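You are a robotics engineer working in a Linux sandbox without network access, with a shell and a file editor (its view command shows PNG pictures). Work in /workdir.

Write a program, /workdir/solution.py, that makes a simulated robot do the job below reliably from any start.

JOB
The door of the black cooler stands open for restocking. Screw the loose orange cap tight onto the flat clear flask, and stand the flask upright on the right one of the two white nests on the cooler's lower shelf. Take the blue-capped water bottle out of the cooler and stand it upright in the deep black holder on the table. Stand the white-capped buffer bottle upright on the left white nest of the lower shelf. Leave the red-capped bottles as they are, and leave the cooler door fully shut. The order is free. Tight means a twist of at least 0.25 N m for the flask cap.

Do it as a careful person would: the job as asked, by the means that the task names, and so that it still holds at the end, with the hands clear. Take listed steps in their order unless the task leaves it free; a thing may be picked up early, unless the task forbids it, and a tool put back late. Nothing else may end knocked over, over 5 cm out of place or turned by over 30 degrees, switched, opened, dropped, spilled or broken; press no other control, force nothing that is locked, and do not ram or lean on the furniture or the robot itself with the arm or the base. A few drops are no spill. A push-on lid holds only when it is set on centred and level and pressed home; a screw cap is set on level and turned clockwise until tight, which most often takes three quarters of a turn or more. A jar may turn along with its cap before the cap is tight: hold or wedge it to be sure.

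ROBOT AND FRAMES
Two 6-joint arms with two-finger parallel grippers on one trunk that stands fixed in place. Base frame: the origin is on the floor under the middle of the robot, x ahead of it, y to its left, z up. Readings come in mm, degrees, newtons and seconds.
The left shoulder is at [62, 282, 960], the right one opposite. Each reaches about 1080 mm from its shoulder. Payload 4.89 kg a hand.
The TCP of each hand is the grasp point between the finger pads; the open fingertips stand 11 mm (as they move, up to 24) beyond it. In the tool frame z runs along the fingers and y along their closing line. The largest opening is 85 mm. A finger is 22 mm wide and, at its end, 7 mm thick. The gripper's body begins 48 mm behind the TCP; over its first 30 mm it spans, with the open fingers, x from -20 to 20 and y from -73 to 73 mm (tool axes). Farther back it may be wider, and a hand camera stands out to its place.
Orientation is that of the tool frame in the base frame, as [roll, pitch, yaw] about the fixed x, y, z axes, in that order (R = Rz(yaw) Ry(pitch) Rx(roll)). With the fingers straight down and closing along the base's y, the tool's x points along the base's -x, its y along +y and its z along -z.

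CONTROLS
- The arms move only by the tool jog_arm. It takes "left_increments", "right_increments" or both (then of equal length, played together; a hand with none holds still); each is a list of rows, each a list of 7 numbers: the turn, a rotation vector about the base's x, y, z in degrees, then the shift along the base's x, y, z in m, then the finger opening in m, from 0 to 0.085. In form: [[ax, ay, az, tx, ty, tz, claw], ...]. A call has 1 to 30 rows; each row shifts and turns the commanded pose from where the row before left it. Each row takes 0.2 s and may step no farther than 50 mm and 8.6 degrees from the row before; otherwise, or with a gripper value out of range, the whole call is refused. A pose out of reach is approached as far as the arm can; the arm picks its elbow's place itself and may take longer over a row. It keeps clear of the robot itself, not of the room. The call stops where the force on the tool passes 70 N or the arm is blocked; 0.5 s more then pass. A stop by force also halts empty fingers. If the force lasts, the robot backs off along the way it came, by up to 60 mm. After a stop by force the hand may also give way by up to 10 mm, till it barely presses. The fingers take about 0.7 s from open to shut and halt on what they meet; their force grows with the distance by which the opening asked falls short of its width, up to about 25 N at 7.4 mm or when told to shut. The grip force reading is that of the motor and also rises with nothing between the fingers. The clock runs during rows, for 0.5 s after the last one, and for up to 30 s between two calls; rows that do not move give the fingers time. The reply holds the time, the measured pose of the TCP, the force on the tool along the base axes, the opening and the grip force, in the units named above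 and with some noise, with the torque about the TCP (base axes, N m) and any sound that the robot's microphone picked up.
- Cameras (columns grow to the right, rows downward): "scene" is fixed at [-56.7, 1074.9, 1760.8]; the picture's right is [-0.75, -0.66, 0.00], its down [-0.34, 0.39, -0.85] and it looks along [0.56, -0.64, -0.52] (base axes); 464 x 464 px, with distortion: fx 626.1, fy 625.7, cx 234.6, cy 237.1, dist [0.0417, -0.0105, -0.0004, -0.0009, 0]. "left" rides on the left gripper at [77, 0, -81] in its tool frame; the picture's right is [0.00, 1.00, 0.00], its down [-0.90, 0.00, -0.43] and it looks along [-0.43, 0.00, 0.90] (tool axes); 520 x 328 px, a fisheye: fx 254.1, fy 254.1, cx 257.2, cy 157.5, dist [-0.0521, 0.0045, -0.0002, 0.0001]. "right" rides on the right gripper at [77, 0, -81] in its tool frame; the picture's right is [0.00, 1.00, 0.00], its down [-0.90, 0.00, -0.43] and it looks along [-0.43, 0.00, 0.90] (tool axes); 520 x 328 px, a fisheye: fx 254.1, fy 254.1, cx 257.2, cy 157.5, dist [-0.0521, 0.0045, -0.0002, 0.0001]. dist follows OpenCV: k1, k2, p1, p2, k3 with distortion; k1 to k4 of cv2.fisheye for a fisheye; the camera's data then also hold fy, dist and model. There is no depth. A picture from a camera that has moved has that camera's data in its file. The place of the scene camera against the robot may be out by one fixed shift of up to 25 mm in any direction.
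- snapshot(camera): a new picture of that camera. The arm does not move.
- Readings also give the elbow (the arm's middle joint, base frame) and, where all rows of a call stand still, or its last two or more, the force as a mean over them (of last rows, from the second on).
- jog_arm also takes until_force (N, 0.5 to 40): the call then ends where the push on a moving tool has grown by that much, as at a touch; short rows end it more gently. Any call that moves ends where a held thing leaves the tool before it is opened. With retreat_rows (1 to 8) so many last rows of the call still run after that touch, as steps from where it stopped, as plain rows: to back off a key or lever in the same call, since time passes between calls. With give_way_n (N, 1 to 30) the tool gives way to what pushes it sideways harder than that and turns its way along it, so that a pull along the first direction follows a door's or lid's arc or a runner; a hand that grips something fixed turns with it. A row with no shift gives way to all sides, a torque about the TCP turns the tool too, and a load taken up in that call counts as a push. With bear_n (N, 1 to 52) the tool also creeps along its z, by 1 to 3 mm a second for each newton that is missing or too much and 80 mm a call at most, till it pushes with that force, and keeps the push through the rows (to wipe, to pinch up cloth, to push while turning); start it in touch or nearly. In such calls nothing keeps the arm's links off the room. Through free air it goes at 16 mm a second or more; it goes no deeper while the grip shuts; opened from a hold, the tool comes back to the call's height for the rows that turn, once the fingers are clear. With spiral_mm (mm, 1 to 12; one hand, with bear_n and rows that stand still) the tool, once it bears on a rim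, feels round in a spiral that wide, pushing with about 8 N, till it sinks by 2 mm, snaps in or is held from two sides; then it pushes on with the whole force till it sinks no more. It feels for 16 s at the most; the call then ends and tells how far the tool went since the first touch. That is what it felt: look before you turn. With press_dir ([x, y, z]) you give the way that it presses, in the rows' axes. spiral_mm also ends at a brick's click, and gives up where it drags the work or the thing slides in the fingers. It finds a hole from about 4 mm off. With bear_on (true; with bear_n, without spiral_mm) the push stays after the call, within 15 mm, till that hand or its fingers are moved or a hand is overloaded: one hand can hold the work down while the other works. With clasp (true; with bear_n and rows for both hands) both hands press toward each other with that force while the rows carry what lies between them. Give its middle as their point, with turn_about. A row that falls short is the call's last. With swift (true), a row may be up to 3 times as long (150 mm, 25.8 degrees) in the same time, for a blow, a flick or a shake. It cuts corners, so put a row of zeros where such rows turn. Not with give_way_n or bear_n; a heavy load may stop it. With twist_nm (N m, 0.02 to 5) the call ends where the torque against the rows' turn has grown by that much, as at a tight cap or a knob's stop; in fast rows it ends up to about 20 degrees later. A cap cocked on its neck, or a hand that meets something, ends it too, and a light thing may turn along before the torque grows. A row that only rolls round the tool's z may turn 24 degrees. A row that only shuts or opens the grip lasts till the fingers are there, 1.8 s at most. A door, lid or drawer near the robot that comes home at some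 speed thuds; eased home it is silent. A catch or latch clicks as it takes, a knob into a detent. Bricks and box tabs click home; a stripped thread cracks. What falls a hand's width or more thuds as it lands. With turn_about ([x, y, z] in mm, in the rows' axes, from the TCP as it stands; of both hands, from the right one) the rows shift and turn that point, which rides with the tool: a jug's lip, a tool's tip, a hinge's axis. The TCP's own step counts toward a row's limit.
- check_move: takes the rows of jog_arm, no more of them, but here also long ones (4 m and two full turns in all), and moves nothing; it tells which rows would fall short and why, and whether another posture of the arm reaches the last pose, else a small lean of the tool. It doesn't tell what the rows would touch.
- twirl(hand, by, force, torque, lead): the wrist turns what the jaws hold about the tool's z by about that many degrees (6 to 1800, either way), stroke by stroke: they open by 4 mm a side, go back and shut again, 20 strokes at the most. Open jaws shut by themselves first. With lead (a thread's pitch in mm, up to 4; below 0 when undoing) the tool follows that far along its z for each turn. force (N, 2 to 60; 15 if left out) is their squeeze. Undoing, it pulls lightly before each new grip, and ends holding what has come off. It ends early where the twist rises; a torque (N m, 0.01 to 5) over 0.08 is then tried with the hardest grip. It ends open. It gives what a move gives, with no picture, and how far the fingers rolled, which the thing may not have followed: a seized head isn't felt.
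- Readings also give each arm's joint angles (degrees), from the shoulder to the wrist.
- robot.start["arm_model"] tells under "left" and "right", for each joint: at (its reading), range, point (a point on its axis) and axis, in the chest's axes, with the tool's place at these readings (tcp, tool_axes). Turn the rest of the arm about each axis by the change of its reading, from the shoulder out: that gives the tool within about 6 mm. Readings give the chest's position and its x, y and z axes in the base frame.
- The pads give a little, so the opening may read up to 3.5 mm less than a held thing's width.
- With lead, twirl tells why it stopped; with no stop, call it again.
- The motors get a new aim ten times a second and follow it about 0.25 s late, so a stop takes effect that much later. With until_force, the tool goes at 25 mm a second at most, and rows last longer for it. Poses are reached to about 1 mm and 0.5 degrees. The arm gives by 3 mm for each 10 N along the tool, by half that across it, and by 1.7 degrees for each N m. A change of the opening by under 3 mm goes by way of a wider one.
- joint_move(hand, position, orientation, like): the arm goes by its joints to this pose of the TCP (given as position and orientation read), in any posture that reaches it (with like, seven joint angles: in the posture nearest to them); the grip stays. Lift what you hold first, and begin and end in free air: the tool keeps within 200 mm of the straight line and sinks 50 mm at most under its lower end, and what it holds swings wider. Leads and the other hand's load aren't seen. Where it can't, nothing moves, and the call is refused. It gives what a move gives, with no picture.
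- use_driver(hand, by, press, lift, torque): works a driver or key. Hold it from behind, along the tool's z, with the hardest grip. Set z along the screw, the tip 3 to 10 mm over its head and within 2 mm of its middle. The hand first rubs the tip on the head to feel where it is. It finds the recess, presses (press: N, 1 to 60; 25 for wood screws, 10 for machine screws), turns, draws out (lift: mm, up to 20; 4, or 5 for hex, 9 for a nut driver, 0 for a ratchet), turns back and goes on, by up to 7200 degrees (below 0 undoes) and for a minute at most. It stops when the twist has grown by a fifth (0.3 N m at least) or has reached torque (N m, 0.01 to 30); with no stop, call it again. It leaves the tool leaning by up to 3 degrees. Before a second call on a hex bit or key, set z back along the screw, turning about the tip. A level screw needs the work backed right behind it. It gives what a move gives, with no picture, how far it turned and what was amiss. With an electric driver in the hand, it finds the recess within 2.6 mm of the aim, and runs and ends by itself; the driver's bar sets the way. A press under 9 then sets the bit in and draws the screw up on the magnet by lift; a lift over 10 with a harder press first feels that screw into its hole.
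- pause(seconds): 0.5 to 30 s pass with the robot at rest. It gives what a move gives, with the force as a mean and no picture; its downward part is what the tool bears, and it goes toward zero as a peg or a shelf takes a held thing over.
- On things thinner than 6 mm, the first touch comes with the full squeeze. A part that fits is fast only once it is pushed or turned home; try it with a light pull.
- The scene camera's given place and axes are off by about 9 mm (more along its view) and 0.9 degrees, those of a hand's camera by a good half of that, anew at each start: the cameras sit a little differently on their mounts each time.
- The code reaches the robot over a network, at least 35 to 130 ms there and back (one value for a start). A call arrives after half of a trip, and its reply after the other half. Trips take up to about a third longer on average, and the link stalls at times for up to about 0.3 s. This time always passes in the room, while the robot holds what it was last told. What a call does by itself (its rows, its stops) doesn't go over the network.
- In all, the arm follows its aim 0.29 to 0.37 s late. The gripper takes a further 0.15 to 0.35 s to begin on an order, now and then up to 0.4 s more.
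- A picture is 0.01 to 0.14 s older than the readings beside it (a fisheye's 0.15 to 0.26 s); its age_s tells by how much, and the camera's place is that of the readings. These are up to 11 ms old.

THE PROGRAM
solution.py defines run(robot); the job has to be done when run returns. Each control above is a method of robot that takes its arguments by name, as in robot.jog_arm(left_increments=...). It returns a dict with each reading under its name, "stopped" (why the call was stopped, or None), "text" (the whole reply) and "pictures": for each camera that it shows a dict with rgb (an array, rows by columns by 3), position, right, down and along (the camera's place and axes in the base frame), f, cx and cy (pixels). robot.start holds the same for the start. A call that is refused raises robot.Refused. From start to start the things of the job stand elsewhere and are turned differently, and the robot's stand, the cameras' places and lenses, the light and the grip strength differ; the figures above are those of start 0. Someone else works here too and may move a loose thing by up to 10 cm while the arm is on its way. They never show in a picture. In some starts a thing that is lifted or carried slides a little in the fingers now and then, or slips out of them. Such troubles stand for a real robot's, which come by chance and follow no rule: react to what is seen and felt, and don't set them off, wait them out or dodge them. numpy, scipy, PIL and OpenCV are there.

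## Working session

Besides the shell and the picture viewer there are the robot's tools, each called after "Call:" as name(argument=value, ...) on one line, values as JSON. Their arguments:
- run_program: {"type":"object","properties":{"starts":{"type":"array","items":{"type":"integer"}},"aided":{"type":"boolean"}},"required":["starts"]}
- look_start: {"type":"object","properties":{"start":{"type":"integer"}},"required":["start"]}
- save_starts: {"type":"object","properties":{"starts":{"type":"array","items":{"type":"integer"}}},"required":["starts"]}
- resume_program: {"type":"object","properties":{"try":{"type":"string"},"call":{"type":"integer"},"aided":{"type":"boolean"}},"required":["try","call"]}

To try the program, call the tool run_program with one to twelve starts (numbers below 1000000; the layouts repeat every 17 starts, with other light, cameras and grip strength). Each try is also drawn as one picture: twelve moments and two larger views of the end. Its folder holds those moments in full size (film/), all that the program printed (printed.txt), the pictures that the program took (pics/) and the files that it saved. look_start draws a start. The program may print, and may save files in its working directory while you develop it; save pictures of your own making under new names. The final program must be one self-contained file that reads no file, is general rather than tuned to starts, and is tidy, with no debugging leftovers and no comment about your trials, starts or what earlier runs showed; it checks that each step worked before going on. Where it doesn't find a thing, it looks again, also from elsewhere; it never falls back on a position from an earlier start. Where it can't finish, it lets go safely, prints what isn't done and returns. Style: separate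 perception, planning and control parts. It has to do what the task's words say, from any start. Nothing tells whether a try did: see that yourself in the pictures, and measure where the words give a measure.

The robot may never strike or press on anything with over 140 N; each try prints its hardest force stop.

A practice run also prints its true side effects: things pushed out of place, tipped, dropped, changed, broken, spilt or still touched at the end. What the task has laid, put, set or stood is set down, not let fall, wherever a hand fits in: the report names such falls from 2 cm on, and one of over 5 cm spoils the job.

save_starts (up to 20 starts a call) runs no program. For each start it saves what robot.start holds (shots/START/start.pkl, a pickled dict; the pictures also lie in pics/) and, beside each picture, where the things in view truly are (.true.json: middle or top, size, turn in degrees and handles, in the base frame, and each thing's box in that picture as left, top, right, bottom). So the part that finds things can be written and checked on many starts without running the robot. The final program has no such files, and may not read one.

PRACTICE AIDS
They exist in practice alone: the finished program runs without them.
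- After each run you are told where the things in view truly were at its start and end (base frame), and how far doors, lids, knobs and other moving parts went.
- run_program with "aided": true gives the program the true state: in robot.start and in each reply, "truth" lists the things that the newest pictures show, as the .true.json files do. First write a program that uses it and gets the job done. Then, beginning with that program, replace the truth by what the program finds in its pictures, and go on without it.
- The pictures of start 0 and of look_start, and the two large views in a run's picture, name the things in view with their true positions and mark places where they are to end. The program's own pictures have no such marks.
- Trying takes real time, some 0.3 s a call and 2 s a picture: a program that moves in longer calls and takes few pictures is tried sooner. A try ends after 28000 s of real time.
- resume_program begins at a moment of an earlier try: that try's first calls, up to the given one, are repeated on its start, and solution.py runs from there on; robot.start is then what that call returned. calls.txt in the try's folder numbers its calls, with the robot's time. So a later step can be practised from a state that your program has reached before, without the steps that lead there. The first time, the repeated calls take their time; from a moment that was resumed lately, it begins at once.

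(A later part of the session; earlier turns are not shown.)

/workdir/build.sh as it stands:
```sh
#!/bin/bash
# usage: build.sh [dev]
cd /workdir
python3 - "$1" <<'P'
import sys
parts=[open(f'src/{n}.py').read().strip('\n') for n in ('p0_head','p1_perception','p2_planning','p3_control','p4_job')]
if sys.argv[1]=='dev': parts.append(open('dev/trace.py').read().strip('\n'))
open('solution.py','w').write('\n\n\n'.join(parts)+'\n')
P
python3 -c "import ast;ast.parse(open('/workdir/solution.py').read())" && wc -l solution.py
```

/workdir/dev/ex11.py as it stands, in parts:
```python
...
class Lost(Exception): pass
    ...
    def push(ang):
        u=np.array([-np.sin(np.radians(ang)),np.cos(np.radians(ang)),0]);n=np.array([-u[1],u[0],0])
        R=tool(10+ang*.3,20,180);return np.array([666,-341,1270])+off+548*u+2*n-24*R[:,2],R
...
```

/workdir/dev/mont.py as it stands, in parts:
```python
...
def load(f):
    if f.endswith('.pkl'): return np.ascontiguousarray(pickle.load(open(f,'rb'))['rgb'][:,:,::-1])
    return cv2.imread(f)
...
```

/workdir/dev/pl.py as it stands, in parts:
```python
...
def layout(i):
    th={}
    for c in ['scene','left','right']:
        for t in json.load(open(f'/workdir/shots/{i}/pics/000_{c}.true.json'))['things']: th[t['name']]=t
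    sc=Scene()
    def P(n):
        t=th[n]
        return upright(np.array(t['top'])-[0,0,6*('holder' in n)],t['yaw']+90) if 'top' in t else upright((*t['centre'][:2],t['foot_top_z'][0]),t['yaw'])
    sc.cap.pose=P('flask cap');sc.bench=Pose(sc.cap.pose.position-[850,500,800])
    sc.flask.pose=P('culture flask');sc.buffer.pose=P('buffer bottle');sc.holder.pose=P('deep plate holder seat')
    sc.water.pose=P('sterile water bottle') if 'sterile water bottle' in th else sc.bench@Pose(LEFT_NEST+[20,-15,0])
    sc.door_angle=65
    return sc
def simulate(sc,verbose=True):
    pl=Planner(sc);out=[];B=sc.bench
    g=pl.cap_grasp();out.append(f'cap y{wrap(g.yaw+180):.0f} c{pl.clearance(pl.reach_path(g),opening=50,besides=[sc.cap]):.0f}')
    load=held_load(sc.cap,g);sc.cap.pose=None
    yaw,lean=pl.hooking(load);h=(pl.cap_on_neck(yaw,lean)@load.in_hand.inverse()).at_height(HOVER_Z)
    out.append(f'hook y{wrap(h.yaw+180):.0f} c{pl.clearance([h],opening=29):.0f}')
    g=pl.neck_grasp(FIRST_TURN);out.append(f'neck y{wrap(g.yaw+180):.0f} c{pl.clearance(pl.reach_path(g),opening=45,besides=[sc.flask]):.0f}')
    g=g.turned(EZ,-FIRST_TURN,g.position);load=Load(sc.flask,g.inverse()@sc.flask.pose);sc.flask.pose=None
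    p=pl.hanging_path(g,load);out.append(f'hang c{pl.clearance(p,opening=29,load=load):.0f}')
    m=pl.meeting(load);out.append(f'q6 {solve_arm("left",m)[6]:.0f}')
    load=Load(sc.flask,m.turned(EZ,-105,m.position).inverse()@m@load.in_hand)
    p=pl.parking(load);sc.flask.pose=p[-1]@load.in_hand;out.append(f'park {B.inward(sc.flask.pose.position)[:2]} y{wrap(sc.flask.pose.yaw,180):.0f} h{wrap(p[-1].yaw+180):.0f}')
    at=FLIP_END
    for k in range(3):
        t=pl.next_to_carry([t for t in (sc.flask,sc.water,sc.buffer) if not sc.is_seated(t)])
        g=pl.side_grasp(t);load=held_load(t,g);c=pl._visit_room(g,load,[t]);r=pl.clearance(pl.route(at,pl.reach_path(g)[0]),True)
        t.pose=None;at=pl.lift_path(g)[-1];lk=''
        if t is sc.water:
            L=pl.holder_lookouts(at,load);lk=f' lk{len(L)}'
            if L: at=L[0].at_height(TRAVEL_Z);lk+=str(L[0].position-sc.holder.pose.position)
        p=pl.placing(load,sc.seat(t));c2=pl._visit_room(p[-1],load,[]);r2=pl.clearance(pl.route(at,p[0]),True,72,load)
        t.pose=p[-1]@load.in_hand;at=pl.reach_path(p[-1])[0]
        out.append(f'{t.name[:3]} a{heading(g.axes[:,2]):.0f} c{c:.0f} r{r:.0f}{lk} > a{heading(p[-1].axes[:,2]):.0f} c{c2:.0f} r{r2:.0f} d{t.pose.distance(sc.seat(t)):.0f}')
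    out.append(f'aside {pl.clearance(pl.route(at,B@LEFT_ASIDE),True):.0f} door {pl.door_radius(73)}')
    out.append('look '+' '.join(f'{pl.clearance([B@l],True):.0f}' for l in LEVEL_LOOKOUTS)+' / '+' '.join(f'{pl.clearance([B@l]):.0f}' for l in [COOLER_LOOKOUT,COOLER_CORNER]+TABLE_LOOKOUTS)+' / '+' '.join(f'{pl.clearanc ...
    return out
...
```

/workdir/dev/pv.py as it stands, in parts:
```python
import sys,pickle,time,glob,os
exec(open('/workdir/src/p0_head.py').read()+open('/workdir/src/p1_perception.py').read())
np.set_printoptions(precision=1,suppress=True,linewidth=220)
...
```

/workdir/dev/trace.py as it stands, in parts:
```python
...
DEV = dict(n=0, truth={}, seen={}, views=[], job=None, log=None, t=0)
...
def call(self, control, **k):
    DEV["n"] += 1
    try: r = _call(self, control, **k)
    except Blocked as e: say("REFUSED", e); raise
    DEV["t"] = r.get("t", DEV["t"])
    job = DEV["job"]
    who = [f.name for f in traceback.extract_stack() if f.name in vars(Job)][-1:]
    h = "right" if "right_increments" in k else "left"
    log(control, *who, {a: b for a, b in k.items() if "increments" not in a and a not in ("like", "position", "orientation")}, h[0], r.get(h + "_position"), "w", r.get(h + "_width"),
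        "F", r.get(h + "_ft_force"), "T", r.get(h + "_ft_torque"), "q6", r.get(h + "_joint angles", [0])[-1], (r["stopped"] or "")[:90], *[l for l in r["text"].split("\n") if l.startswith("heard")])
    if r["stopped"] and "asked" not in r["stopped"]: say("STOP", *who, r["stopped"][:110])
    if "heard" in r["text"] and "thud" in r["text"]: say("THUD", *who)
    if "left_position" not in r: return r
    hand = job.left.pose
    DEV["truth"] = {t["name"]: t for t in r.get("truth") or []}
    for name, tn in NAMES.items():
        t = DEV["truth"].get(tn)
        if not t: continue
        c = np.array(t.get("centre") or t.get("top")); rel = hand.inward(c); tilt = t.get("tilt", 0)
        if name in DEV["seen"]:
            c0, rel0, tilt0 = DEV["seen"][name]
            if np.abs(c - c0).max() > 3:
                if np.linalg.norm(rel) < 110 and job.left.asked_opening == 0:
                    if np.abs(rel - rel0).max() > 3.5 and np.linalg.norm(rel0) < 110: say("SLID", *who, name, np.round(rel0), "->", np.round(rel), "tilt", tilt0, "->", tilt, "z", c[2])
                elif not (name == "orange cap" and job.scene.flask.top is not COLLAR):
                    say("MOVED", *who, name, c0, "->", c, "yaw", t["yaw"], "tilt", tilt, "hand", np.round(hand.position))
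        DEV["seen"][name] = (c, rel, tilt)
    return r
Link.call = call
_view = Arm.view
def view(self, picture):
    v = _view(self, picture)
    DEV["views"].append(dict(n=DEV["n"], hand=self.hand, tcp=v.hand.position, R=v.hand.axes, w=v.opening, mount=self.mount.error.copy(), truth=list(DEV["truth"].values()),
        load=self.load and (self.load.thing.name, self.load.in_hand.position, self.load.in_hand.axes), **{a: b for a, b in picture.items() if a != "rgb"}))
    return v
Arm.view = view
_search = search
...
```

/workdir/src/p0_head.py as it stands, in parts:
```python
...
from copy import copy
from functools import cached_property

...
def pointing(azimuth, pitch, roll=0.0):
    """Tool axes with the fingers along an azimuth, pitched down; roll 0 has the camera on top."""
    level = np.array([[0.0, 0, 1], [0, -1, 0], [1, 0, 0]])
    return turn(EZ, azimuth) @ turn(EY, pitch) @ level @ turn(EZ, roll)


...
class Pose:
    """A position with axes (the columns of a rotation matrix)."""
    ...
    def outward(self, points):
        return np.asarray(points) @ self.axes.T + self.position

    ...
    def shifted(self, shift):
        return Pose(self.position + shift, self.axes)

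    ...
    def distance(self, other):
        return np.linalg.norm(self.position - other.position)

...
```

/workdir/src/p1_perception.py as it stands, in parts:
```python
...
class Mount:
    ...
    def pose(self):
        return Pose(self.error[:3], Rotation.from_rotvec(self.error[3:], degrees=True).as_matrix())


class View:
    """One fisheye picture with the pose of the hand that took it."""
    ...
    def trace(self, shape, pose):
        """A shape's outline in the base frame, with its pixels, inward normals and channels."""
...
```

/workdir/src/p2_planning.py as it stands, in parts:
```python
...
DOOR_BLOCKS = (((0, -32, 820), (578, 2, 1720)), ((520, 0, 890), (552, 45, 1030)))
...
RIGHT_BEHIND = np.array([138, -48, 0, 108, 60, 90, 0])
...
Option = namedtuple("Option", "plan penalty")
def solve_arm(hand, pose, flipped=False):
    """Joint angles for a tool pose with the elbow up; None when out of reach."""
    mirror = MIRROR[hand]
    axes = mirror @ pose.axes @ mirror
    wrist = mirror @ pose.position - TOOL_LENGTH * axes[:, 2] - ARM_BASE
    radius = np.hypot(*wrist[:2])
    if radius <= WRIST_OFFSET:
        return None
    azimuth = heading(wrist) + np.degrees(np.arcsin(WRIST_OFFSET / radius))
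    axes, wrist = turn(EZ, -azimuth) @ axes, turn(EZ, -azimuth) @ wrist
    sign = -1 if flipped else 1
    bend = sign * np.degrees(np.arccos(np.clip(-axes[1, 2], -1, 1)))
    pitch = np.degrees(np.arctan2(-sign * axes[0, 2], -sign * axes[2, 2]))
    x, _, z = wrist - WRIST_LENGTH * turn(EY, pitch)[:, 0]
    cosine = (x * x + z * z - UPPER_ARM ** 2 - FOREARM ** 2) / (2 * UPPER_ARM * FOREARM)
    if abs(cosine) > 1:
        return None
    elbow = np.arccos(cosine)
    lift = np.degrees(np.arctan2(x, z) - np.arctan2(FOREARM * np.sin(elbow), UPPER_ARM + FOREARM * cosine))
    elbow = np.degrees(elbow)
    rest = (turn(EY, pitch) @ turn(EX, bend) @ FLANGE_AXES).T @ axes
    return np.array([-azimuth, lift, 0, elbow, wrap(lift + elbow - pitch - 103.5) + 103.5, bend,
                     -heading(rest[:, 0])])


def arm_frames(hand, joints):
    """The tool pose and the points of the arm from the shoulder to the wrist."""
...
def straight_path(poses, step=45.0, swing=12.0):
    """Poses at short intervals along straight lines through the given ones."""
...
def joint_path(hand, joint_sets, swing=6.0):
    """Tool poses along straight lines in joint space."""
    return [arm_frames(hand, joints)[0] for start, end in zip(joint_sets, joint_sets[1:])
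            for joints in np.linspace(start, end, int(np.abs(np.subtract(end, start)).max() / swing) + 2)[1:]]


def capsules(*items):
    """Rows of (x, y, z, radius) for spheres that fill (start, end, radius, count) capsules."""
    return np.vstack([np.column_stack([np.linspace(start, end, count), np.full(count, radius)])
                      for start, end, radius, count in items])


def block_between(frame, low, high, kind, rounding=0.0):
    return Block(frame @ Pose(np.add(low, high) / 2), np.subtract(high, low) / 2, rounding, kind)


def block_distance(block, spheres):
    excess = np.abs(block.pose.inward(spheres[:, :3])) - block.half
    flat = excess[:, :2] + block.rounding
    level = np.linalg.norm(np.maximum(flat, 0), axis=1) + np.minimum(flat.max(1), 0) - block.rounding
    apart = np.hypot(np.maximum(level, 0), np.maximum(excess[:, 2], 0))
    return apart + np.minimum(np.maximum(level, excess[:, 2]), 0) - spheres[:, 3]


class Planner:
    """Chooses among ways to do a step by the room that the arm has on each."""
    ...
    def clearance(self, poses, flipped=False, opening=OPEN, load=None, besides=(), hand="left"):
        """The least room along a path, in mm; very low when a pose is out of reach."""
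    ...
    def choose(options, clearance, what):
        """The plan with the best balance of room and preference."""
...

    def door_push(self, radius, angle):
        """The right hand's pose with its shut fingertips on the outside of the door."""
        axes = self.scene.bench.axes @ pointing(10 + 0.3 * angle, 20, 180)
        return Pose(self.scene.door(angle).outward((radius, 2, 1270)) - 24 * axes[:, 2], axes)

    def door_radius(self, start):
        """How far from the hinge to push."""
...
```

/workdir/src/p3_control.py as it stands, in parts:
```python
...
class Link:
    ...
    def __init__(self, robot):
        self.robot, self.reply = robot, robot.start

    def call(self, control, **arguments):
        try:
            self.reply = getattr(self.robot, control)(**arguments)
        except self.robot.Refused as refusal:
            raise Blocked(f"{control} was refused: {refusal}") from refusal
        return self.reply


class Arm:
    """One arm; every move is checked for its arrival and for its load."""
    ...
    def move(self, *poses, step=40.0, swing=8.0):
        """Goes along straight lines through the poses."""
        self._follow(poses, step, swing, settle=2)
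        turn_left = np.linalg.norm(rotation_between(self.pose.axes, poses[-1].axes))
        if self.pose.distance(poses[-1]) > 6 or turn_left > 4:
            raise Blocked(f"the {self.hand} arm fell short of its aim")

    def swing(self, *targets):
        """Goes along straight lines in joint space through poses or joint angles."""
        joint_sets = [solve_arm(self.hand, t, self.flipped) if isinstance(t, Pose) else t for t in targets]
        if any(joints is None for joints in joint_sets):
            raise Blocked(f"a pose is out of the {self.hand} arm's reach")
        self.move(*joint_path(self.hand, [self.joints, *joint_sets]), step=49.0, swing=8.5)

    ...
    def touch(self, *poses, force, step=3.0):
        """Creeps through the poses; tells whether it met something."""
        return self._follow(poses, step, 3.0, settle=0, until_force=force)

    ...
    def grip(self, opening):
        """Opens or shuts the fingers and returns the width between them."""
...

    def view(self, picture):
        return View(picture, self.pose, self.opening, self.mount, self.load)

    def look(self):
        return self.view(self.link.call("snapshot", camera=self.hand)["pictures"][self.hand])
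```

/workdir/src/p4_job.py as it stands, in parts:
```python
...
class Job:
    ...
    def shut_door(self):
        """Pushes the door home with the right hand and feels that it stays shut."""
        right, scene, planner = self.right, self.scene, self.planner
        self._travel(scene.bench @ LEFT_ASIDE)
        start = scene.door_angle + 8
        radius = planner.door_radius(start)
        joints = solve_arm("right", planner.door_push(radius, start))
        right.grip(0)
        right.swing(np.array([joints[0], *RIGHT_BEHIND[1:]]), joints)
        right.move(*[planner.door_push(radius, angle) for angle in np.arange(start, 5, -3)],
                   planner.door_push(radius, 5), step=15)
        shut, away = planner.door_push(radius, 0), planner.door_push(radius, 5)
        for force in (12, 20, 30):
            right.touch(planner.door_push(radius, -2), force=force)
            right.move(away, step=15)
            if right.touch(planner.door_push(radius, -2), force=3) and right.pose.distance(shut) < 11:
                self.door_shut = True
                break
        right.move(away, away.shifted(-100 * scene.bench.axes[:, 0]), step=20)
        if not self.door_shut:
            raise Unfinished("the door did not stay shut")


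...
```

```bash
cd /workdir/dev; python3 - <<'E'
import json
for i in range(17):
    th={}
    for c in ['scene','left','right']:
        for t in json.load(open(f'/workdir/shots/{i}/pics/000_{c}.true.json'))['things']: th[t['name']]=t
    print(i,{n[:14]:(t.get('centre') or t.get('top') or t.get('hinge'),t.get('yaw')) for n,t in th.items() if n in('flask cap','culture flask','buffer bottle','deep plate holder seat','sterile water bottle','lower left cooler nest','lower right cooler nest')})
print(th.keys());print(th.get('cooler door'))
E
```

```text
0 {'culture flask': ([867.0, 376.0, 878.0], 23.0), 'lower right co': ([800.0, -135.0, 1015.0], -90.0), 'sterile water ': ([800.0, 0.0, 1103.0], -90.0), 'deep plate hol': ([690.0, 372.0, 806.0], -90.0), 'buffer bottle': ([697.0, 603.0, 888.0], 81.0), 'lower left coo': ([800.0, 0.0, 1015.0], -90.0)}
1 {'culture flask': ([874.0, 411.0, 878.0], -88.0), 'lower right co': ([800.0, -135.0, 1015.0], -90.0), 'sterile water ': ([800.0, 0.0, 1103.0], -90.0), 'deep plate hol': ([690.0, 346.0, 806.0], -90.0), 'buffer bottle': ([662.0, 561.0, 888.0], 44.0), 'lower left coo': ([800.0, 0.0, 1015.0], -90.0)}
2 {'culture flask': ([883.0, 433.0, 878.0], -3.0), 'lower right co': ([800.0, -135.0, 1015.0], -90.0), 'sterile water ': ([800.0, 0.0, 1103.0], -90.0), 'deep plate hol': ([690.0, 357.0, 806.0], -90.0), 'buffer bottle': ([739.0, 611.0, 888.0], 4.0), 'lower left coo': ([800.0, 0.0, 1015.0], -90.0)}
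3 {'culture flask': ([842.0, 416.0, 878.0], -65.0), 'lower right co': ([800.0, -85.0, 1015.0], -90.0), 'sterile water ': ([819.0, 46.0, 1103.0], -54.0), 'deep plate hol': ([690.0, 520.0, 806.0], -90.0), 'buffer bottle': ([739.0, 720.0, 888.0], -1.0), 'lower left coo': ([800.0, 50.0, 1015.0], -90.0)}
4 {'culture flask': ([909.0, 485.0, 878.0], 3.0), 'lower right co': ([850.0, -85.0, 1015.0], -90.0), 'sterile water ': ([850.0, 50.0, 1103.0], -90.0), 'deep plate hol': ([740.0, 386.0, 806.0], -90.0), 'buffer bottle': ([826.0, 648.0, 888.0], -179.0), 'lower left coo': ([850.0, 50.0, 1015.0], -90.0)}
5 {'culture flask': ([884.0, 418.0, 878.0], 86.0), 'lower right co': ([800.0, -135.0, 1015.0], -90.0), 'sterile water ': ([800.0, 0.0, 1103.0], -90.0), 'deep plate hol': ([722.0, 420.0, 806.0], -90.0), 'buffer bottle': ([700.0, 654.0, 888.0], -48.0), 'lower left coo': ([800.0, 0.0, 1015.0], -90.0)}
6 {'culture flask': ([865.0, 456.0, 878.0], -152.0), 'lower right co': ([800.0, -85.0, 1015.0], -90.0), 'sterile water ': ([802.0, 32.0, 1103.0], -10.0), 'deep plate hol': ([690.0, 413.0, 806.0], -90.0), 'buffer bottle': ([646.0, 661.0, 888.0], -40.0), 'lower left coo': ([800.0, 50.0, 1015.0], -90.0)}
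7 {'culture flask': ([789.0, 469.0, 878.0], 74.0), 'lower right co': ([750.0, -85.0, 1015.0], -90.0), 'sterile water ': ([750.0, 50.0, 1103.0], -90.0), 'deep plate hol': ([640.0, 433.0, 806.0], -90.0), 'buffer bottle': ([748.0, 719.0, 888.0], -101.0), 'lower left coo': ([750.0, 50.0, 1015.0], -90.0)}
8 {'culture flask': ([819.0, 355.0, 878.0], 36.0), 'lower right co': ([800.0, -135.0, 1015.0], -90.0), 'sterile water ': ([800.0, 0.0, 1103.0], -90.0), 'deep plate hol': ([690.0, 386.0, 806.0], -90.0), 'buffer bottle': ([775.0, 564.0, 888.0], 17.0), 'lower left coo': ([800.0, 0.0, 1015.0], -90.0)}
9 {'culture flask': ([900.0, 346.0, 878.0], -90.0), 'lower right co': ([850.0, -135.0, 1015.0], -90.0), 'sterile water ': ([866.0, -1.0, 1103.0], -23.0), 'deep plate hol': ([740.0, 386.0, 806.0], -90.0), 'buffer bottle': ([769.0, 606.0, 888.0], 78.0), 'lower left coo': ([850.0, 0.0, 1015.0], -90.0)}
10 {'culture flask': ([871.0, 388.0, 878.0], 139.0), 'lower right co': ([800.0, -135.0, 1015.0], -90.0), 'sterile water ': ([793.0, 18.0, 1103.0], 5.0), 'deep plate hol': ([690.0, 366.0, 806.0], -90.0), 'buffer bottle': ([711.0, 650.0, 888.0], 145.0), 'lower left coo': ([800.0, 0.0, 1015.0], -90.0)}
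11 {'culture flask': ([818.0, 361.0, 878.0], -9.0), 'lower right co': ([800.0, -135.0, 1015.0], -90.0), 'sterile water ': ([777.0, -11.0, 1103.0], -90.0), 'deep plate hol': ([690.0, 448.0, 806.0], -90.0), 'buffer bottle': ([777.0, 617.0, 888.0], -92.0), 'lower left coo': ([800.0, 0.0, 1015.0], -90.0)}
12 {'culture flask': ([879.0, 402.0, 878.0], -96.0), 'lower right co': ([800.0, -135.0, 1015.0], -90.0), 'sterile water ': ([800.0, 0.0, 1103.0], -90.0), 'deep plate hol': ([690.0, 359.0, 806.0], -90.0), 'buffer bottle': ([781.0, 560.0, 888.0], 92.0), 'lower left coo': ([800.0, 0.0, 1015.0], -90.0)}
13 {'culture flask': ([868.0, 415.0, 878.0], 113.0), 'lower right co': ([800.0, -135.0, 1015.0], -90.0), 'sterile water ': ([800.0, 0.0, 1103.0], -90.0), 'deep plate hol': ([690.0, 444.0, 806.0], -90.0), 'buffer bottle': ([699.0, 571.0, 888.0], 63.0), 'lower left coo': ([800.0, 0.0, 1015.0], -90.0)}
14 {'culture flask': ([885.0, 344.0, 878.0], 71.0), 'lower right co': ([800.0, -135.0, 1015.0], -90.0), 'sterile water ': ([784.0, -1.0, 1103.0], 83.0), 'deep plate hol': ([690.0, 385.0, 806.0], -90.0), 'buffer bottle': ([720.0, 621.0, 888.0], -11.0), 'lower left coo': ([800.0, 0.0, 1015.0], -90.0)}
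15 {'culture flask': ([859.0, 373.0, 878.0], -1.0), 'lower right co': ([800.0, -135.0, 1015.0], -90.0), 'sterile water ': ([832.0, -7.0, 1103.0], 175.0), 'deep plate hol': ([690.0, 383.0, 806.0], -90.0), 'buffer bottle': ([666.0, 635.0, 888.0], 85.0), 'lower left coo': ([800.0, 0.0, 1015.0], -90.0)}
16 {'culture flask': ([878.0, 332.0, 878.0], -71.0), 'lower right co': ([800.0, -135.0, 1015.0], -90.0), 'sterile water ': ([824.0, -5.0, 1103.0], 35.0), 'deep plate hol': ([662.0, 420.0, 806.0], -90.0), 'buffer bottle': ([788.0, 614.0, 888.0], 150.0), 'lower left coo': ([800.0, 0.0, 1015.0], -90.0)}
dict_keys(['culture flask', 'lower right cooler nest', 'sterile water bottle', 'deep plate holder seat', 'buffer bottle', 'lower left cooler nest', 'cooler door', 'bottle cap'])
{'name': 'cooler door', 'centre': [408.0, -206.0, 1289.0], 'handles': [[165.0, -147.0, 960.0]], 'moves': 'turns', 'axis': [0.0, 0.0, 1.0], 'pivot': [666.0, -341.0, 0.0], 'now': 65.0, 'shut_open': [0.0, 120.0], 'box': [280, -113, 479, 414]}
```

```bash
cd /workdir/dev; sed -i "s|sc.cap.pose=P('flask cap');sc.bench=Pose(sc.cap.pose.position-\[850,500,800\])|sc.bench=Pose(np.array(th['lower left cooler nest']['top'])-LEFT_NEST);sc.cap.pose=sc.bench@Pose((850,500,800))|" pl.py; timeout 570 python3 pl.py
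```

```text
0 [0. 0.] cap y0 c32 | hook y-67 c45 | neck y30 c80 | hang c50 | q6 51 | park [860. 440.] y0 h-86 | fla a0 c32 r74 > a-12 c22 r46 d0 | wat a-10 c32 r64 lk16[-189. -210.  150.] > a-0 c49 r80 d0 | buf a0 c42 r42 > a-12 c28 r52 d0 | aside 72 door 548 | look 82 76 90 68 / 89 92 92 70 92 92 / 92 90 90 1s
1 [0. 0.] cap y-50 c15 | hook y2 c45 | neck y30 c92 | hang c35 | q6 -18 | park [820. 440.] y15 h40 | fla a15 c31 r74 > a-12 c22 r46 d0 | wat a-10 c32 r64 lk16[-189. -210.  150.] > a-0 c49 r64 d0 | buf a0 c77 r77 > a-12 c28 r57 d0 | aside 72 door 548 | look 82 76 90 68 / 89 92 92 70 92 92 / 92 90 90 1s
2 [0. 0.] cap y-60 c12 | hook y87 c45 | neck y30 c92 | hang c54 | q6 77 | park [820. 440.] y0 h-60 | fla a0 c37 r74 > a-12 c22 r46 d0 | wat a-10 c32 r64 lk17[-189. -210.  150.] > a-0 c49 r71 d0 | buf a0 c31 r34 > a-12 c28 r31 d0 | aside 72 door 548 | look 82 76 90 68 / 89 92 92 70 92 92 / 92 90 90 1s
3 [ 0. 50.] cap y20 c29 | hook y25 c45 | neck y30 c70 | hang c50 | q6 139 | park [860. 440.] y0 h2 | fla a0 c29 r74 > a-12 c28 r46 d0 | wat a-5 c33 r67 lk10[-189. -210.  150.] > a0 c49 r84 d0 | buf a35 c16 r65 > a-12 c34 r19 d0 | aside 72 door 548 | look 80 74 91 71 / 89 92 92 78 92 92 / 92 90 90 2s
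4 [50. 50.] cap y-90 c10 | hook y-87 c45 | neck y30 c56 | hang c42 | q6 71 | park [820. 440.] y0 h-66 | fla a0 c37 r74 > a-12 c28 r46 d0 | wat a-10 c40 r68 lk18[-189. -210.  150.] > a-0 c48 r54 d0 | buf a15 c31 r87 > a-12 c37 r31 d0 | aside 72 door 548 | look 81 76 92 72 / 89 92 92 75 92 92 / 92 90 90 1s
5 [0. 0.] cap y-30 c12 | hook y-4 c45 | neck y30 c92 | hang c54 | q6 -12 | park [860. 490.] y0 h31 | fla a0 c32 r69 > a-12 c22 r46 d0 | wat a-10 c32 r64 lk14[-189. -210.  150.] > a-0 c49 r88 d0 | buf a20 c25 r44 > a-12 c28 r25 d0 | aside 72 door 548 | look 82 76 90 68 / 89 92 92 70 92 92 / 92 90 90 2s
6 [ 0. 50.] cap y-40 c29 | hook y-62 c45 | neck y30 c92 | hang c50 | q6 46 | park [860. 440.] y0 h89 | fla a0 c35 r74 > a-6 c19 r22 d0 | wat a-10 c33 r22 lk15[-189. -210.  150.] > a-0 c49 r74 d0 | buf a0 c34 r42 > a-12 c34 r34 d0 | aside 72 door 548 | look 80 74 91 71 / 89 92 92 78 92 92 / 92 90 90 1s
7 [-50.  50.] cap y-70 c7 | hook y-16 c45 | neck y30 c92 | hang c44 | q6 0 | park [860. 440.] y-0 h43 | fla a-0 c30 r74 > a-12 c24 r46 d0 | wat a-10 c35 r65 lk8[-189. -210.  150.] > a-0 c49 r86 d0 | buf a45 c22 r83 > a-12 c31 r23 d0 | aside 72 door 500 | look 77 71 91 70 / 89 92 92 82 92 92 / 92 90 76 2s
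8 [0. 0.] cap y110 c21 | hook y-54 c45 | neck y30 c59 | hang c54 | q6 38 | park [860. 390.] y0 h81 | fla a0 c29 r74 > a-12 c22 r46 d0 | wat a-10 c32 r64 lk15[-189. -210.  150.] > a-0 c49 r88 d0 | buf a5 c28 r84 > a-12 c28 r28 d0 | aside 72 door 548 | look 82 76 90 68 / 89 92 92 70 92 92 / 92 90 90 2s
9 [50.  0.] FAIL there is no clear way to push the door shut 1s
10 [0. 0.] cap y-40 c25 | hook y49 c45 | neck y30 c92 | hang c42 | q6 115 | park [860. 440.] y0 h-22 | fla a0 c33 r74 > a-12 c22 r46 d0 | wat a-10 c33 r64 lk16[-189. -210.  150.] > a-0 c49 r76 d0 | buf a20 c30 r48 > a-12 c28 r34 d0 | aside 72 door 548 | look 82 76 90 68 / 89 92 92 70 92 92 / 92 90 90 1s
11 [0. 0.] cap y0 c39 | hook y81 c28 | neck y30 c65 | hang c54 | q6 83 | park [860. 440.] y0 h-54 | fla a0 c29 r74 > a-6 c16 r20 d0 | wat a-10 c43 r20 lk11[-189. -210.  150.] > a-0 c49 r86 d0 | buf a20 c19 r84 > a-12 c28 r25 d0 | aside 72 door 548 | look 82 76 90 68 / 89 92 92 70 92 92 / 92 90 90 2s
12 [0. 0.] cap y160 c11 | hook y-6 c45 | neck y30 c92 | hang c54 | q6 -10 | park [860. 390.] y0 h33 | fla a0 c29 r74 > a-12 c22 r46 d0 | wat a-10 c32 r64 lk16[-189. -210.  150.] > a-0 c49 r72 d0 | buf a5 c26 r85 > a-12 c28 r26 d0 | aside 72 door 548 | look 82 76 90 68 / 89 92 92 70 92 92 / 92 90 90 2s
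13 [0. 0.] cap y-50 c11 | hook y23 c45 | neck y30 c92 | hang c51 | q6 141 | park [860. 390.] y0 h4 | fla a0 c29 r74 > a-12 c22 r46 d0 | wat a-10 c32 r64 lk11[-189. -210.  150.] > a-0 c32 r87 d0 | buf a0 c25 r74 > a-12 c28 r57 d0 | aside 72 door 548 | look 82 76 90 68 / 89 92 92 70 92 92 / 92 90 90 2s
14 [0. 0.] cap y0 c43 | hook y-19 c44 | neck y30 c48 | hang c53 | q6 3 | park [860. 440.] y-0 h46 | fla a-0 c29 r74 > a-12 c22 r46 d0 | wat a-10 c43 r64 lk15[-189. -210.  150.] > a-0 c49 r87 d0 | buf a5 c35 r39 > a-12 c28 r48 d0 | aside 72 door 548 | look 82 76 90 68 / 89 92 92 70 92 92 / 92 90 90 1s
15 [0. 0.] cap y0 c34 | hook y89 c39 | neck y30 c77 | hang c54 | q6 75 | park [860. 440.] y0 h-62 | fla a0 c30 r74 > a-12 c22 r46 d0 | wat a-5 c13 r64 lk15[-189. -210.  150.] > a0 c49 r87 d0 | buf a15 c29 r53 > a-12 c28 r29 d0 | aside 72 door 548 | look 82 76 90 68 / 89 92 92 70 92 92 / 92 90 90 2s
16 [0. 0.] cap y0 c29 | hook y19 c32 | neck y30 c36 | hang c42 | q6 145 | park [820. 440.] y0 h8 | fla a0 c29 r74 > a-12 c22 r46 d0 | wat a-5 c21 r64 lk11[-189. -210.  150.] > a0 c49 r87 d0 | buf a20 c23 r85 > a-12 c28 r23 d0 | aside 72 door 548 | look 82 76 90 68 / 89 92 92 70 92 92 / 92 90 90 2s
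```

```bash
cd /workdir/dev; cat > t8.py <<'E'
from pl import *
for off in ((0,0),(50,0),(-50,0),(0,50),(50,50),(-50,50),(0,-50),(-50,-50),(50,-50)):
    sc=layout(0);sc.bench=Pose((*off,0));pl=Planner(sc)
    for t in sc.things: t.pose=None
    for r in (548,500,450):
        print(off,r,[int(pl.clearance([pl.door_push(r,a)],opening=0,hand='right')) for a in (75,73,65,55,45,30,15,8,2,-2)],solve_arm('right',pl.door_push(r,73)),solve_arm('right',pl.door_push(r,0)))
E
python3 t8.py
```

```text
(0, 0) 548 [56, 58, 61, 47, 11, 68, 72, 73, 49, 11] [ 88. -53.   0. 134. 137. 141.  27.] [ 47.  34.   0.  62. 161. 125.  15.]
(0, 0) 500 [-1000, -1000, 77, 69, 22, 74, 75, 76, 55, 25] None [ 44.  29.   0.  71. 166. 122.  13.]
(0, 0) 450 [-1000, -1000, 84, 84, 59, 79, 78, 79, 72, 45] None [ 41.  23.   0.  79. 169. 119.  12.]
(50, 0) 548 [-1000, -1000, 76, 47, 25, 74, 75, 76, 49, 11] None [ 44.  39.   0.  54. 159. 122.  13.]
(50, 0) 500 [-1000, -1000, 86, 77, 53, 78, 78, 78, 55, 25] None [ 41.  33.   0.  64. 164. 119.  12.]
(50, 0) 450 [-1000, -1000, 84, 89, 86, 82, 81, 81, 72, 45] None [ 38.  27.   0.  73. 168. 116.  10.]
(-50, 0) 548 [33, 35, 46, 47, 3, 28, 68, 70, 49, 11] [110. -47.   0. 128. 110. 157.  58.] [ 50.  30.   0.  68. 163. 128.  16.]
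(-50, 0) 500 [53, 55, 60, 63, 17, 46, 71, 73, 55, 25] [ 91. -55.   0. 134. 134. 143.  29.] [ 48.  25.   0.  77. 167. 125.  15.]
(-50, 0) 450 [-1000, -1000, 80, 75, 40, 67, 75, 76, 72, 45] None [ 44.  19.   0.  85. 170. 122.  13.]
(0, 50) 548 [56, 57, 59, 18, 11, 66, 69, 71, 49, 11] [ 89. -44.   0. 132. 145. 142.  28.] [ 50.  41.   0.  50. 156. 127.  16.]
(0, 50) 500 [79, 76, 71, 31, 16, 71, 72, 73, 55, 25] [ 67. -52.   0. 135. 149. 122.  13.] [ 47.  35.   0.  61. 161. 125.  15.]
(0, 50) 450 [-1000, -1000, 85, 57, 39, 76, 76, 76, 72, 45] None [ 44.  29.   0.  71. 166. 122.  13.]
(50, 50) 548 [78, 76, 71, 18, 25, 71, 73, 74, 49, 11] [ 68. -49.   0. 134. 152. 123.  14.] [ 47.  47.   0.  41. 153. 124.  14.]
(50, 50) 500 [-1000, 84, 82, 39, 50, 75, 76, 76, 55, 25] [ 37. -58.   0. 136. 148.  95.   2.] [ 44.  39.   0.  54. 159. 122.  13.]
(50, 50) 450 [-1000, -1000, 91, 78, 81, 79, 79, 79, 72, 45] None [ 41.  33.   0.  64. 164. 119.  12.]
(-50, 50) 548 [37, 39, 48, 9, -10, 33, 66, 67, 49, 11] [105. -40.   0. 128. 126. 154.  49.] [ 53.  37.   0.  57. 158. 130.  18.]
(-50, 50) 500 [55, 55, 58, 31, 11, 46, 69, 70, 55, 25] [ 90. -46.   0. 133. 142. 143.  29.] [ 51.  31.   0.  67. 162. 128.  16.]
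(-50, 50) 450 [83, 78, 72, 52, 13, 67, 72, 73, 72, 45] [ 64. -55.   0. 135. 147. 120.  12.] [ 48.  25.   0.  77. 167. 125.  15.]
(0, -50) 548 [55, 59, 64, 67, 24, 68, 75, 76, 49, 11] [ 86. -63.   0. 135. 130. 140.  26.] [ 44.  28.   0.  71. 166. 122.  13.]
(0, -50) 500 [-1000, -1000, -1000, 79, 54, 77, 78, 78, 55, 25] None [ 41.  23.   0.  79. 169. 119.  12.]
(0, -50) 450 [-1000, -1000, -1000, 88, 86, 82, 82, 82, 72, 45] None [ 37.  18.   0.  86. 172. 115.  10.]
(-50, -50) 548 [30, 31, 43, 55, 24, 28, 70, 72, 49, 11] [118. -52.   0. 124.  83. 160.  78.] [ 47.  24.   0.  77. 167. 125.  15.]
(-50, -50) 500 [49, 55, 63, 66, 46, 46, 75, 76, 55, 25] [ 91. -64.   0. 134. 124. 144.  30.] [ 44.  19.   0.  85. 170. 122.  13.]
(-50, -50) 450 [-1000, -1000, -1000, 82, 78, 69, 78, 79, 72, 45] None [ 40.  14.   0.  92. 173. 118.  11.]
(50, -50) 548 [-1000, -1000, 84, 78, 37, 77, 78, 78, 49, 11] None [ 41.  33.   0.  64. 164. 119.  12.]
(50, -50) 500 [-1000, -1000, -1000, 88, 77, 81, 81, 81, 55, 25] None [ 38.  27.   0.  73. 168. 116.  10.]
(50, -50) 450 [-1000, -1000, -1000, 90, 89, 86, 84, 84, 72, 45] None [ 34.  22.   0.  80. 171. 112.   9.]
```

```bash
cd /workdir/src; python3 - <<'E'
p=open('p2_planning.py').read()
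a=p.index('    def door_push(')
p=p[:a]+'''    def door_push(self, radius, steer, angle):
        """The right hand's pose with its shut fingertips on the outside of the door."""
        axes = self.scene.bench.axes @ pointing(10 + steer * angle, 20, 180)
        return Pose(self.scene.door(angle).outward((radius, 2, 1270)) - 24 * axes[:, 2], axes)

    def door_arc(self, start):
        """The pushing hand's pose as a function of the door's angle."""
        options = [Option(partial(self.door_push, radius, steer), (548 - radius) / 4 + (0.3 - steer) * 50)
                   for radius in (548, 525, 500, 450) for steer in (0.3, 0.22, 0.15)]
        return self.choose(options, lambda push: self.clearance(
            [push(angle) for angle in np.linspace(start + 2, 2, 15)], opening=0, hand="right"), "push the door shut")
'''
open('p2_planning.py','w').write(p)
p=open('p0_head.py').read()
p=p.replace("import cached_property","import cached_property, partial")
open('p0_head.py','w').write(p)
p=open('p4_job.py').read()
a=p.index('        radius = planner.door_radius(start)');b=p.index('        right.move(away, away.shifted')
p=p[:a]+'''        push = planner.door_arc(start)
        joints = solve_arm("right", push(start))
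        right.grip(0)
        right.swing(np.array([joints[0], *RIGHT_BEHIND[1:]]), joints)
        right.move(*map(push, np.arange(start, 5, -3)), push(5), step=15)
        for force in (12, 20, 30):
            right.touch(push(-2), force=force)
            right.move(push(5), step=15)
            if right.touch(push(-2), force=3) and right.pose.distance(push(0)) < 11:
                self.door_shut = True
                break
'''+p[b:].replace("right.move(away, away.shifted(-100 * scene.bench.axes[:, 0]), step=20)","right.move(push(5), push(5).shifted(-100 * scene.bench.axes[:, 0]), step=20)")
open('p4_job.py','w').write(p)
E
cd ../dev; sed -i 's/{pl.door_radius(73)}/{pl.door_arc(73).args}/' pl.py; cat > t8.py <<'E'
from pl import *
for off in ((0,0),(50,0),(-50,0),(0,50),(50,50),(-50,50),(0,-50),(-50,-50),(50,-50)):
    sc=layout(0);sc.bench=Pose((*off,0));pl=Planner(sc)
    for t in sc.things: t.pose=None
    for st in (71,75):
        try: push=pl.door_arc(st)
        except Unfinished: print(off,st,'none');continue
        q=solve_arm('right',push(st));sc.door_angle=65
        P=joint_path('right',[RIGHT_BEHIND,np.array([q[0],*RIGHT_BEHIND[1:]]),q])
        door=[block_between(sc.door(65), *c, "wall") for c in DOOR_BLOCKS]
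        def dc(p,ang):
            pts=arm_frames('right',solve_arm('right',p))[1];S=np.vstack([capsules((a,b,50,6)) for a,b in zip(pts,pts[1:])]+[capsules((pts[-1],p.outward((0,0,-70)),45,5))])
            return min(block_distance(block_between(sc.door(ang), *c, "wall"),S).min() for c in DOOR_BLOCKS)
        print(off,st,push.args,[int(pl.clearance([push(a)],opening=0,hand='right')) for a in (st,65,55,50,45,40,30,15,2)],q,'way',int(pl.clearance(P,opening=0,hand='right')),'door',int(min(dc(p,65) for p in P)),int(min(dc(push(a),a) for a in range(0,66,5))))
E
python3 t8.py; cd ..; ./build.sh dev
```

```text
(0, 0) 71 (548, 0.3) [59, 61, 47, 20, 11, 16, 68, 72, 49] [ 86. -50.   0. 134. 141. 140.  26.] way 59 door 84 29
(0, 0) 75 (548, 0.3) [56, 61, 47, 20, 11, 16, 68, 72, 49] [ 90. -56.   0. 134. 133. 143.  29.] way 56 door 119 29
(50, 0) 71 (525, 0.22) [80, 74, 45, 23, 31, 56, 73, 75, 49] [ 56. -55.   0. 135. 148. 118.  11.] way 80 door 67 22
(50, 0) 75 (548, 0.15) [59, 59, 25, 11, 19, 41, 68, 73, 49] [ 76. -53.   0. 134. 138. 140.  26.] way 59 door 108 25
(-50, 0) 71 (525, 0.3) [46, 52, 57, 27, 11, 11, 36, 69, 49] [ 99. -48.   0. 132. 129. 150.  40.] way 46 door 81 26
(-50, 0) 75 (525, 0.3) [39, 52, 57, 27, 11, 11, 36, 69, 49] [106. -53.   0. 131. 115. 154.  50.] way -1000 door 119 26
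(0, 50) 71 (548, 0.3) [58, 59, 18, 11, 11, 16, 66, 69, 49] [ 87. -41.   0. 131. 148. 141.  27.] way 58 door 86 29
(0, 50) 75 (548, 0.3) [56, 59, 18, 11, 11, 16, 66, 69, 49] [ 90. -47.   0. 133. 141. 143.  28.] way 56 door 122 29
(50, 50) 71 (500, 0.3) [86, 82, 39, 31, 50, 75, 75, 76, 55] [ 46. -51.   0. 135. 153. 103.   5.] way 86 door 75 26
(50, 50) 75 (548, 0.3) [78, 71, 18, 12, 25, 48, 71, 73, 49] [ 65. -54.   0. 135. 148. 120.  12.] way 78 door 117 29
(-50, 50) 71 (500, 0.3) [56, 58, 31, 13, 11, 11, 46, 69, 55] [ 89. -43.   0. 132. 145. 143.  28.] way 56 door 78 26
(-50, 50) 75 (500, 0.3) [55, 58, 31, 13, 11, 11, 46, 69, 55] [ 92. -49.   0. 133. 138. 144.  30.] way 55 door 112 26
(0, -50) 71 (548, 0.3) [61, 64, 67, 52, 24, 16, 68, 75, 49] [ 84. -60.   0. 135. 134. 138.  24.] way 61 door 80 29
(0, -50) 75 (548, 0.3) [55, 64, 67, 52, 24, 16, 68, 75, 49] [ 91. -65.   0. 134. 124. 143.  29.] way 55 door 116 29
(-50, -50) 71 (548, 0.3) [33, 43, 55, 52, 24, 11, 28, 70, 49] [112. -52.   0. 127.  98. 158.  66.] way -1000 door 86 29
(-50, -50) 75 (548, 0.3) [30, 43, 55, 52, 24, 11, 28, 70, 49] [124. -52.   0. 120.  65. 160.  94.] way -1000 door 124 29
(50, -50) 71 (548, 0.15) [66, 64, 60, 32, 20, 41, 71, 75, 49] [ 68. -57.   0. 135. 140. 133.  20.] way 66 door 70 25
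(50, -50) 75 none
1600 solution.py
```

```bash
cd /workdir/dev; cat > t9.py <<'E'
from pl import *
sc=layout(0);sc.bench=Pose((-50,0,0));pl=Planner(sc)
push=pl.door_arc(75);q=solve_arm('right',push(75))
P=straight_path(joint_path('right',[RIGHT_BEHIND,np.array([q[0],*RIGHT_BEHIND[1:]]),q]))
for p in P: print(p.position,solve_arm('right',p))
E
python3 t9.py
```

```text
[-122. -420. 1198.] [-227.  -48.    0.  108.   60.   90.    0.]
[-122. -403. 1198.] [127. -48.   0. 108.  60.  90.  -0.]
[-119. -387. 1198.] [122. -48.   0. 108.  60.  90.  -0.]
[-115. -370. 1198.] [117. -48.   0. 108.  60.  90.  -0.]
[-110. -354. 1198.] [112. -48.   0. 108.  60.  90.  -0.]
[-103. -339. 1198.] [106. -48.   0. 108.  60.  90.  -0.]
[ -84. -315. 1194.] [106. -48.   0. 110.  65.  96.   5.]
[ -65. -293. 1193.] [106. -49.   0. 112.  70. 102.   9.]
[ -46. -273. 1194.] [106. -49.   0. 114.  75. 108.  14.]
[ -28. -254. 1199.] [106. -50.   0. 116.  80. 113.  18.]
[  -9. -239. 1206.] [106. -50.   0. 118.  85. 119.  23.]
[   9. -226. 1215.] [106. -51.   0. 120.  90. 125.  27.]
[  27. -217. 1226.] [106. -51.   0. 122.  95. 131.  32.]
[  44. -212. 1239.] [106. -52.   0. 124. 100. 137.  36.]
[  60. -210. 1252.] [106. -52.   0. 127. 105. 143.  41.]
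[  75. -213. 1265.] [106. -53.   0. 129. 110. 149.  45.]
[  89. -219. 1278.] [106. -53.   0. 131. 115. 154.  50.]
```

```bash
cd /workdir; sed -i 's/return np.array(\[-azimuth, lift/return np.array([wrap(-azimuth), lift/' src/p2_planning.py; ./build.sh dev
```

```text
1600 solution.py
```

Call:
run_program(starts=[9], aided=true)

```text
start 9: the program crashed; ended at 3 s after 2 calls; force stops 0; side effects: none; picture: runs/017_start9/film.png
truly, at the start (base frame, mm): culture flask middle [900.0, 346.0, 878.0], turned -90.0 degrees; lower right cooler nest top [850.0, -135.0, 1015.0], turned -90.0 degrees; sterile water bottle middle [866.0, -1.0, 1103.0], turned -23.0 degrees; deep plate holder seat top [740.0, 386.0, 806.0], turned -90.0 degrees; buffer bottle middle [769.0, 606.0, 888.0], turned 78.0 degrees; lower left cooler nest top [850.0, 0.0, 1015.0], turned -90.0 degrees; cooler door middle [458.0, -206.0, 1289.0], turned to 65.0 degrees (shut 0.0, open 120.0)
truly, at the end (base frame, mm): culture flask middle [900.0, 346.0, 878.0], turned -90.0 degrees; lower right cooler nest top [850.0, -135.0, 1015.0], turned -90.0 degrees; sterile water bottle middle [866.0, -1.0, 1103.0], turned -23.0 degrees; deep plate holder seat top [740.0, 386.0, 806.0], turned -90.0 degrees; buffer bottle middle [769.0, 606.0, 888.0], turned 78.0 degrees; lower left cooler nest top [850.0, 0.0, 1015.0], turned -90.0 degrees; cooler door middle [458.0, -206.0, 1289.0], turned to 65.0 degrees (shut 0.0, open 120.0); bottle cap middle [866.0, -1.0, 1184.0], turned -23.0 degrees; bottle cap middle [950.0, 145.0, 1170.0], turned -86.0 degrees
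truly, parts that move: cooler door turns from 0 (shut) to 120 (open) degrees: 65 at the start, 65 to 65 on the way, 65 at the end
calls 2 t 2.5 cpu 0
Traceback (most recent call last):
  File "solution.py", line 1597, in run
    try: _run(robot)
         ~~~~^^^^^^^
  File "solution.py", line 1499, in run
    job.survey()
    ~~~~~~~~~~^^
  File "solution.py", line 1186, in survey
    cooler_views = [left.look()]
                    ~~~~~~~~~^^
  File "solution.py", line 1149, in look
    return self.view(self.link.call("snapshot", camera=self.hand)["pictures"][self.hand])
           ~~~~~~~~~^^^^^^^^^^^^^^^^^^^^^^^^^^^^^^^^^^^^^^^^^^^^^^^^^^^^^^^^^^^^^^^^^^^^^
  File "solution.py", line 1557, in view
    v = _view(self, picture)
  File "solution.py", line 1146, in view
    return View(picture, self.pose, self.opening, self.mount, self.load)
                         ^^^^^^^^^
  File "solution.py", line 1066, in pose
    axes = Rotation.from_euler("xyz", self._reading("orientation"), degrees=True).as_matrix()
                                      ~~~~~~~~~~~~~^^^^^^^^^^^^^^^
  File "solution.py", line 1062, in _reading
    return np.array(self.link.reply[f"{self.hand}_{name}"], float)
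                    ~~~~~~~~~~~~~~~^^^^^^^^^^^^^^^^^^^^^^^
KeyError: 'left_orientation'
```

```bash
cd /workdir; python3 - <<'E'
p=open('src/p3_control.py').read()
p=p.replace("self.robot, self.reply = robot, robot.start","self.robot, self.readings = robot, dict(robot.start)")
p=p.replace("            self.reply = getattr(","            reply = getattr(")
p=p.replace("        return self.reply\n","        self.readings.update(reply)\n        return reply\n")
p=p.replace("self.link.reply[","self.link.readings[")
p=p.replace('''    def view(self, picture):
        return View(picture, self.pose, self.opening, self.mount, self.load)

    def look(self):
        return self.view(self.link.call("snapshot", camera=self.hand)["pictures"][self.hand])
''','''    def look(self):
        picture = self.link.call("snapshot", camera=self.hand)["pictures"][self.hand]
        return View(picture, self.pose, self.opening, self.mount, self.load)
''')
open('src/p3_control.py','w').write(p)
p=open('dev/trace.py').read()
p=p.replace('''    if "left_position" not in r: return r
''','''    if control == "snapshot": DEV["picture"] = r["pictures"][k["camera"]]
''').replace('''_view = Arm.view
def view(self, picture):
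    v = _view(self, picture)
''','''_view = Arm.look
def view(self):
    v = _view(self); picture = DEV["picture"]
''').replace("Arm.view = view","Arm.look = view")
open('dev/trace.py','w').write(p)
E
./build.sh dev
```

```text
1599 solution.py
```

Call:
run_program(starts=[9], aided=true)

```text
start 9: the program ran to its end; ended at 119 s after 62 calls; force stops 1, the hardest at 70 N; side effects: flask/cap is still touched; picture: runs/018_start9/film.png
truly, at the start (base frame, mm): culture flask middle [900.0, 346.0, 878.0], turned -90.0 degrees; lower right cooler nest top [850.0, -135.0, 1015.0], turned -90.0 degrees; sterile water bottle middle [866.0, -1.0, 1103.0], turned -23.0 degrees; deep plate holder seat top [740.0, 386.0, 806.0], turned -90.0 degrees; buffer bottle middle [769.0, 606.0, 888.0], turned 78.0 degrees; lower left cooler nest top [850.0, 0.0, 1015.0], turned -90.0 degrees; cooler door middle [458.0, -206.0, 1289.0], turned to 65.0 degrees (shut 0.0, open 120.0)
truly, at the end (base frame, mm): culture flask middle [901.0, 341.0, 878.0], turned -95.0 degrees; lower right cooler nest top [850.0, -135.0, 1015.0], turned -90.0 degrees; sterile water bottle middle [866.0, -1.0, 1103.0], turned -23.0 degrees; deep plate holder seat top [740.0, 386.0, 806.0], turned -90.0 degrees; buffer bottle middle [769.0, 606.0, 888.0], turned 78.0 degrees; lower left cooler nest top [850.0, 0.0, 1015.0], turned -90.0 degrees; cooler door middle [458.0, -206.0, 1289.0], turned to 65.0 degrees (shut 0.0, open 120.0); flask cap middle [901.0, 341.0, 952.0], turned 101.0 degrees; deep plate holder middle [740.0, 386.0, 821.0], turned -90.0 degrees; medium bottle middle [950.0, 145.0, 1089.0], turned -86.0 degrees; bottle cap middle [769.0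, 606.0, 969.0], turned 78.0 degrees; bottle cap middle [950.0, 145.0, 1170.0], turned -86.0 degrees; bottle cap middle [866.0, -1.0, 1184.0], turned -23.0 degrees
truly, parts that move: cooler door turns from 0 (shut) to 120 (open) degrees: 65 at the start, 65 to 65 on the way, 65 at the end
[47] hanging None flask
[62] STOP _set_down stopped in row 7 (left hand): the force on the tool passed its limit at 70 N (the readings are from after the 
[62] SLID _set_down orange cap [1. 0. 9.] -> [ 1. -0. -2.] tilt 0 -> 1 z 952.0
[62] SLID _set_down flask [ 2. -0. 83.] -> [-0. -1. 72.] tilt 0 -> 1 z 878.0
Stopped: the flask was not found. Not done: the cap screwed tight, the flask on the right nest, the water bottle in the holder, the buffer bottle on the left nest, the cooler door shut.
calls 62 t 119.1 cpu 10
```

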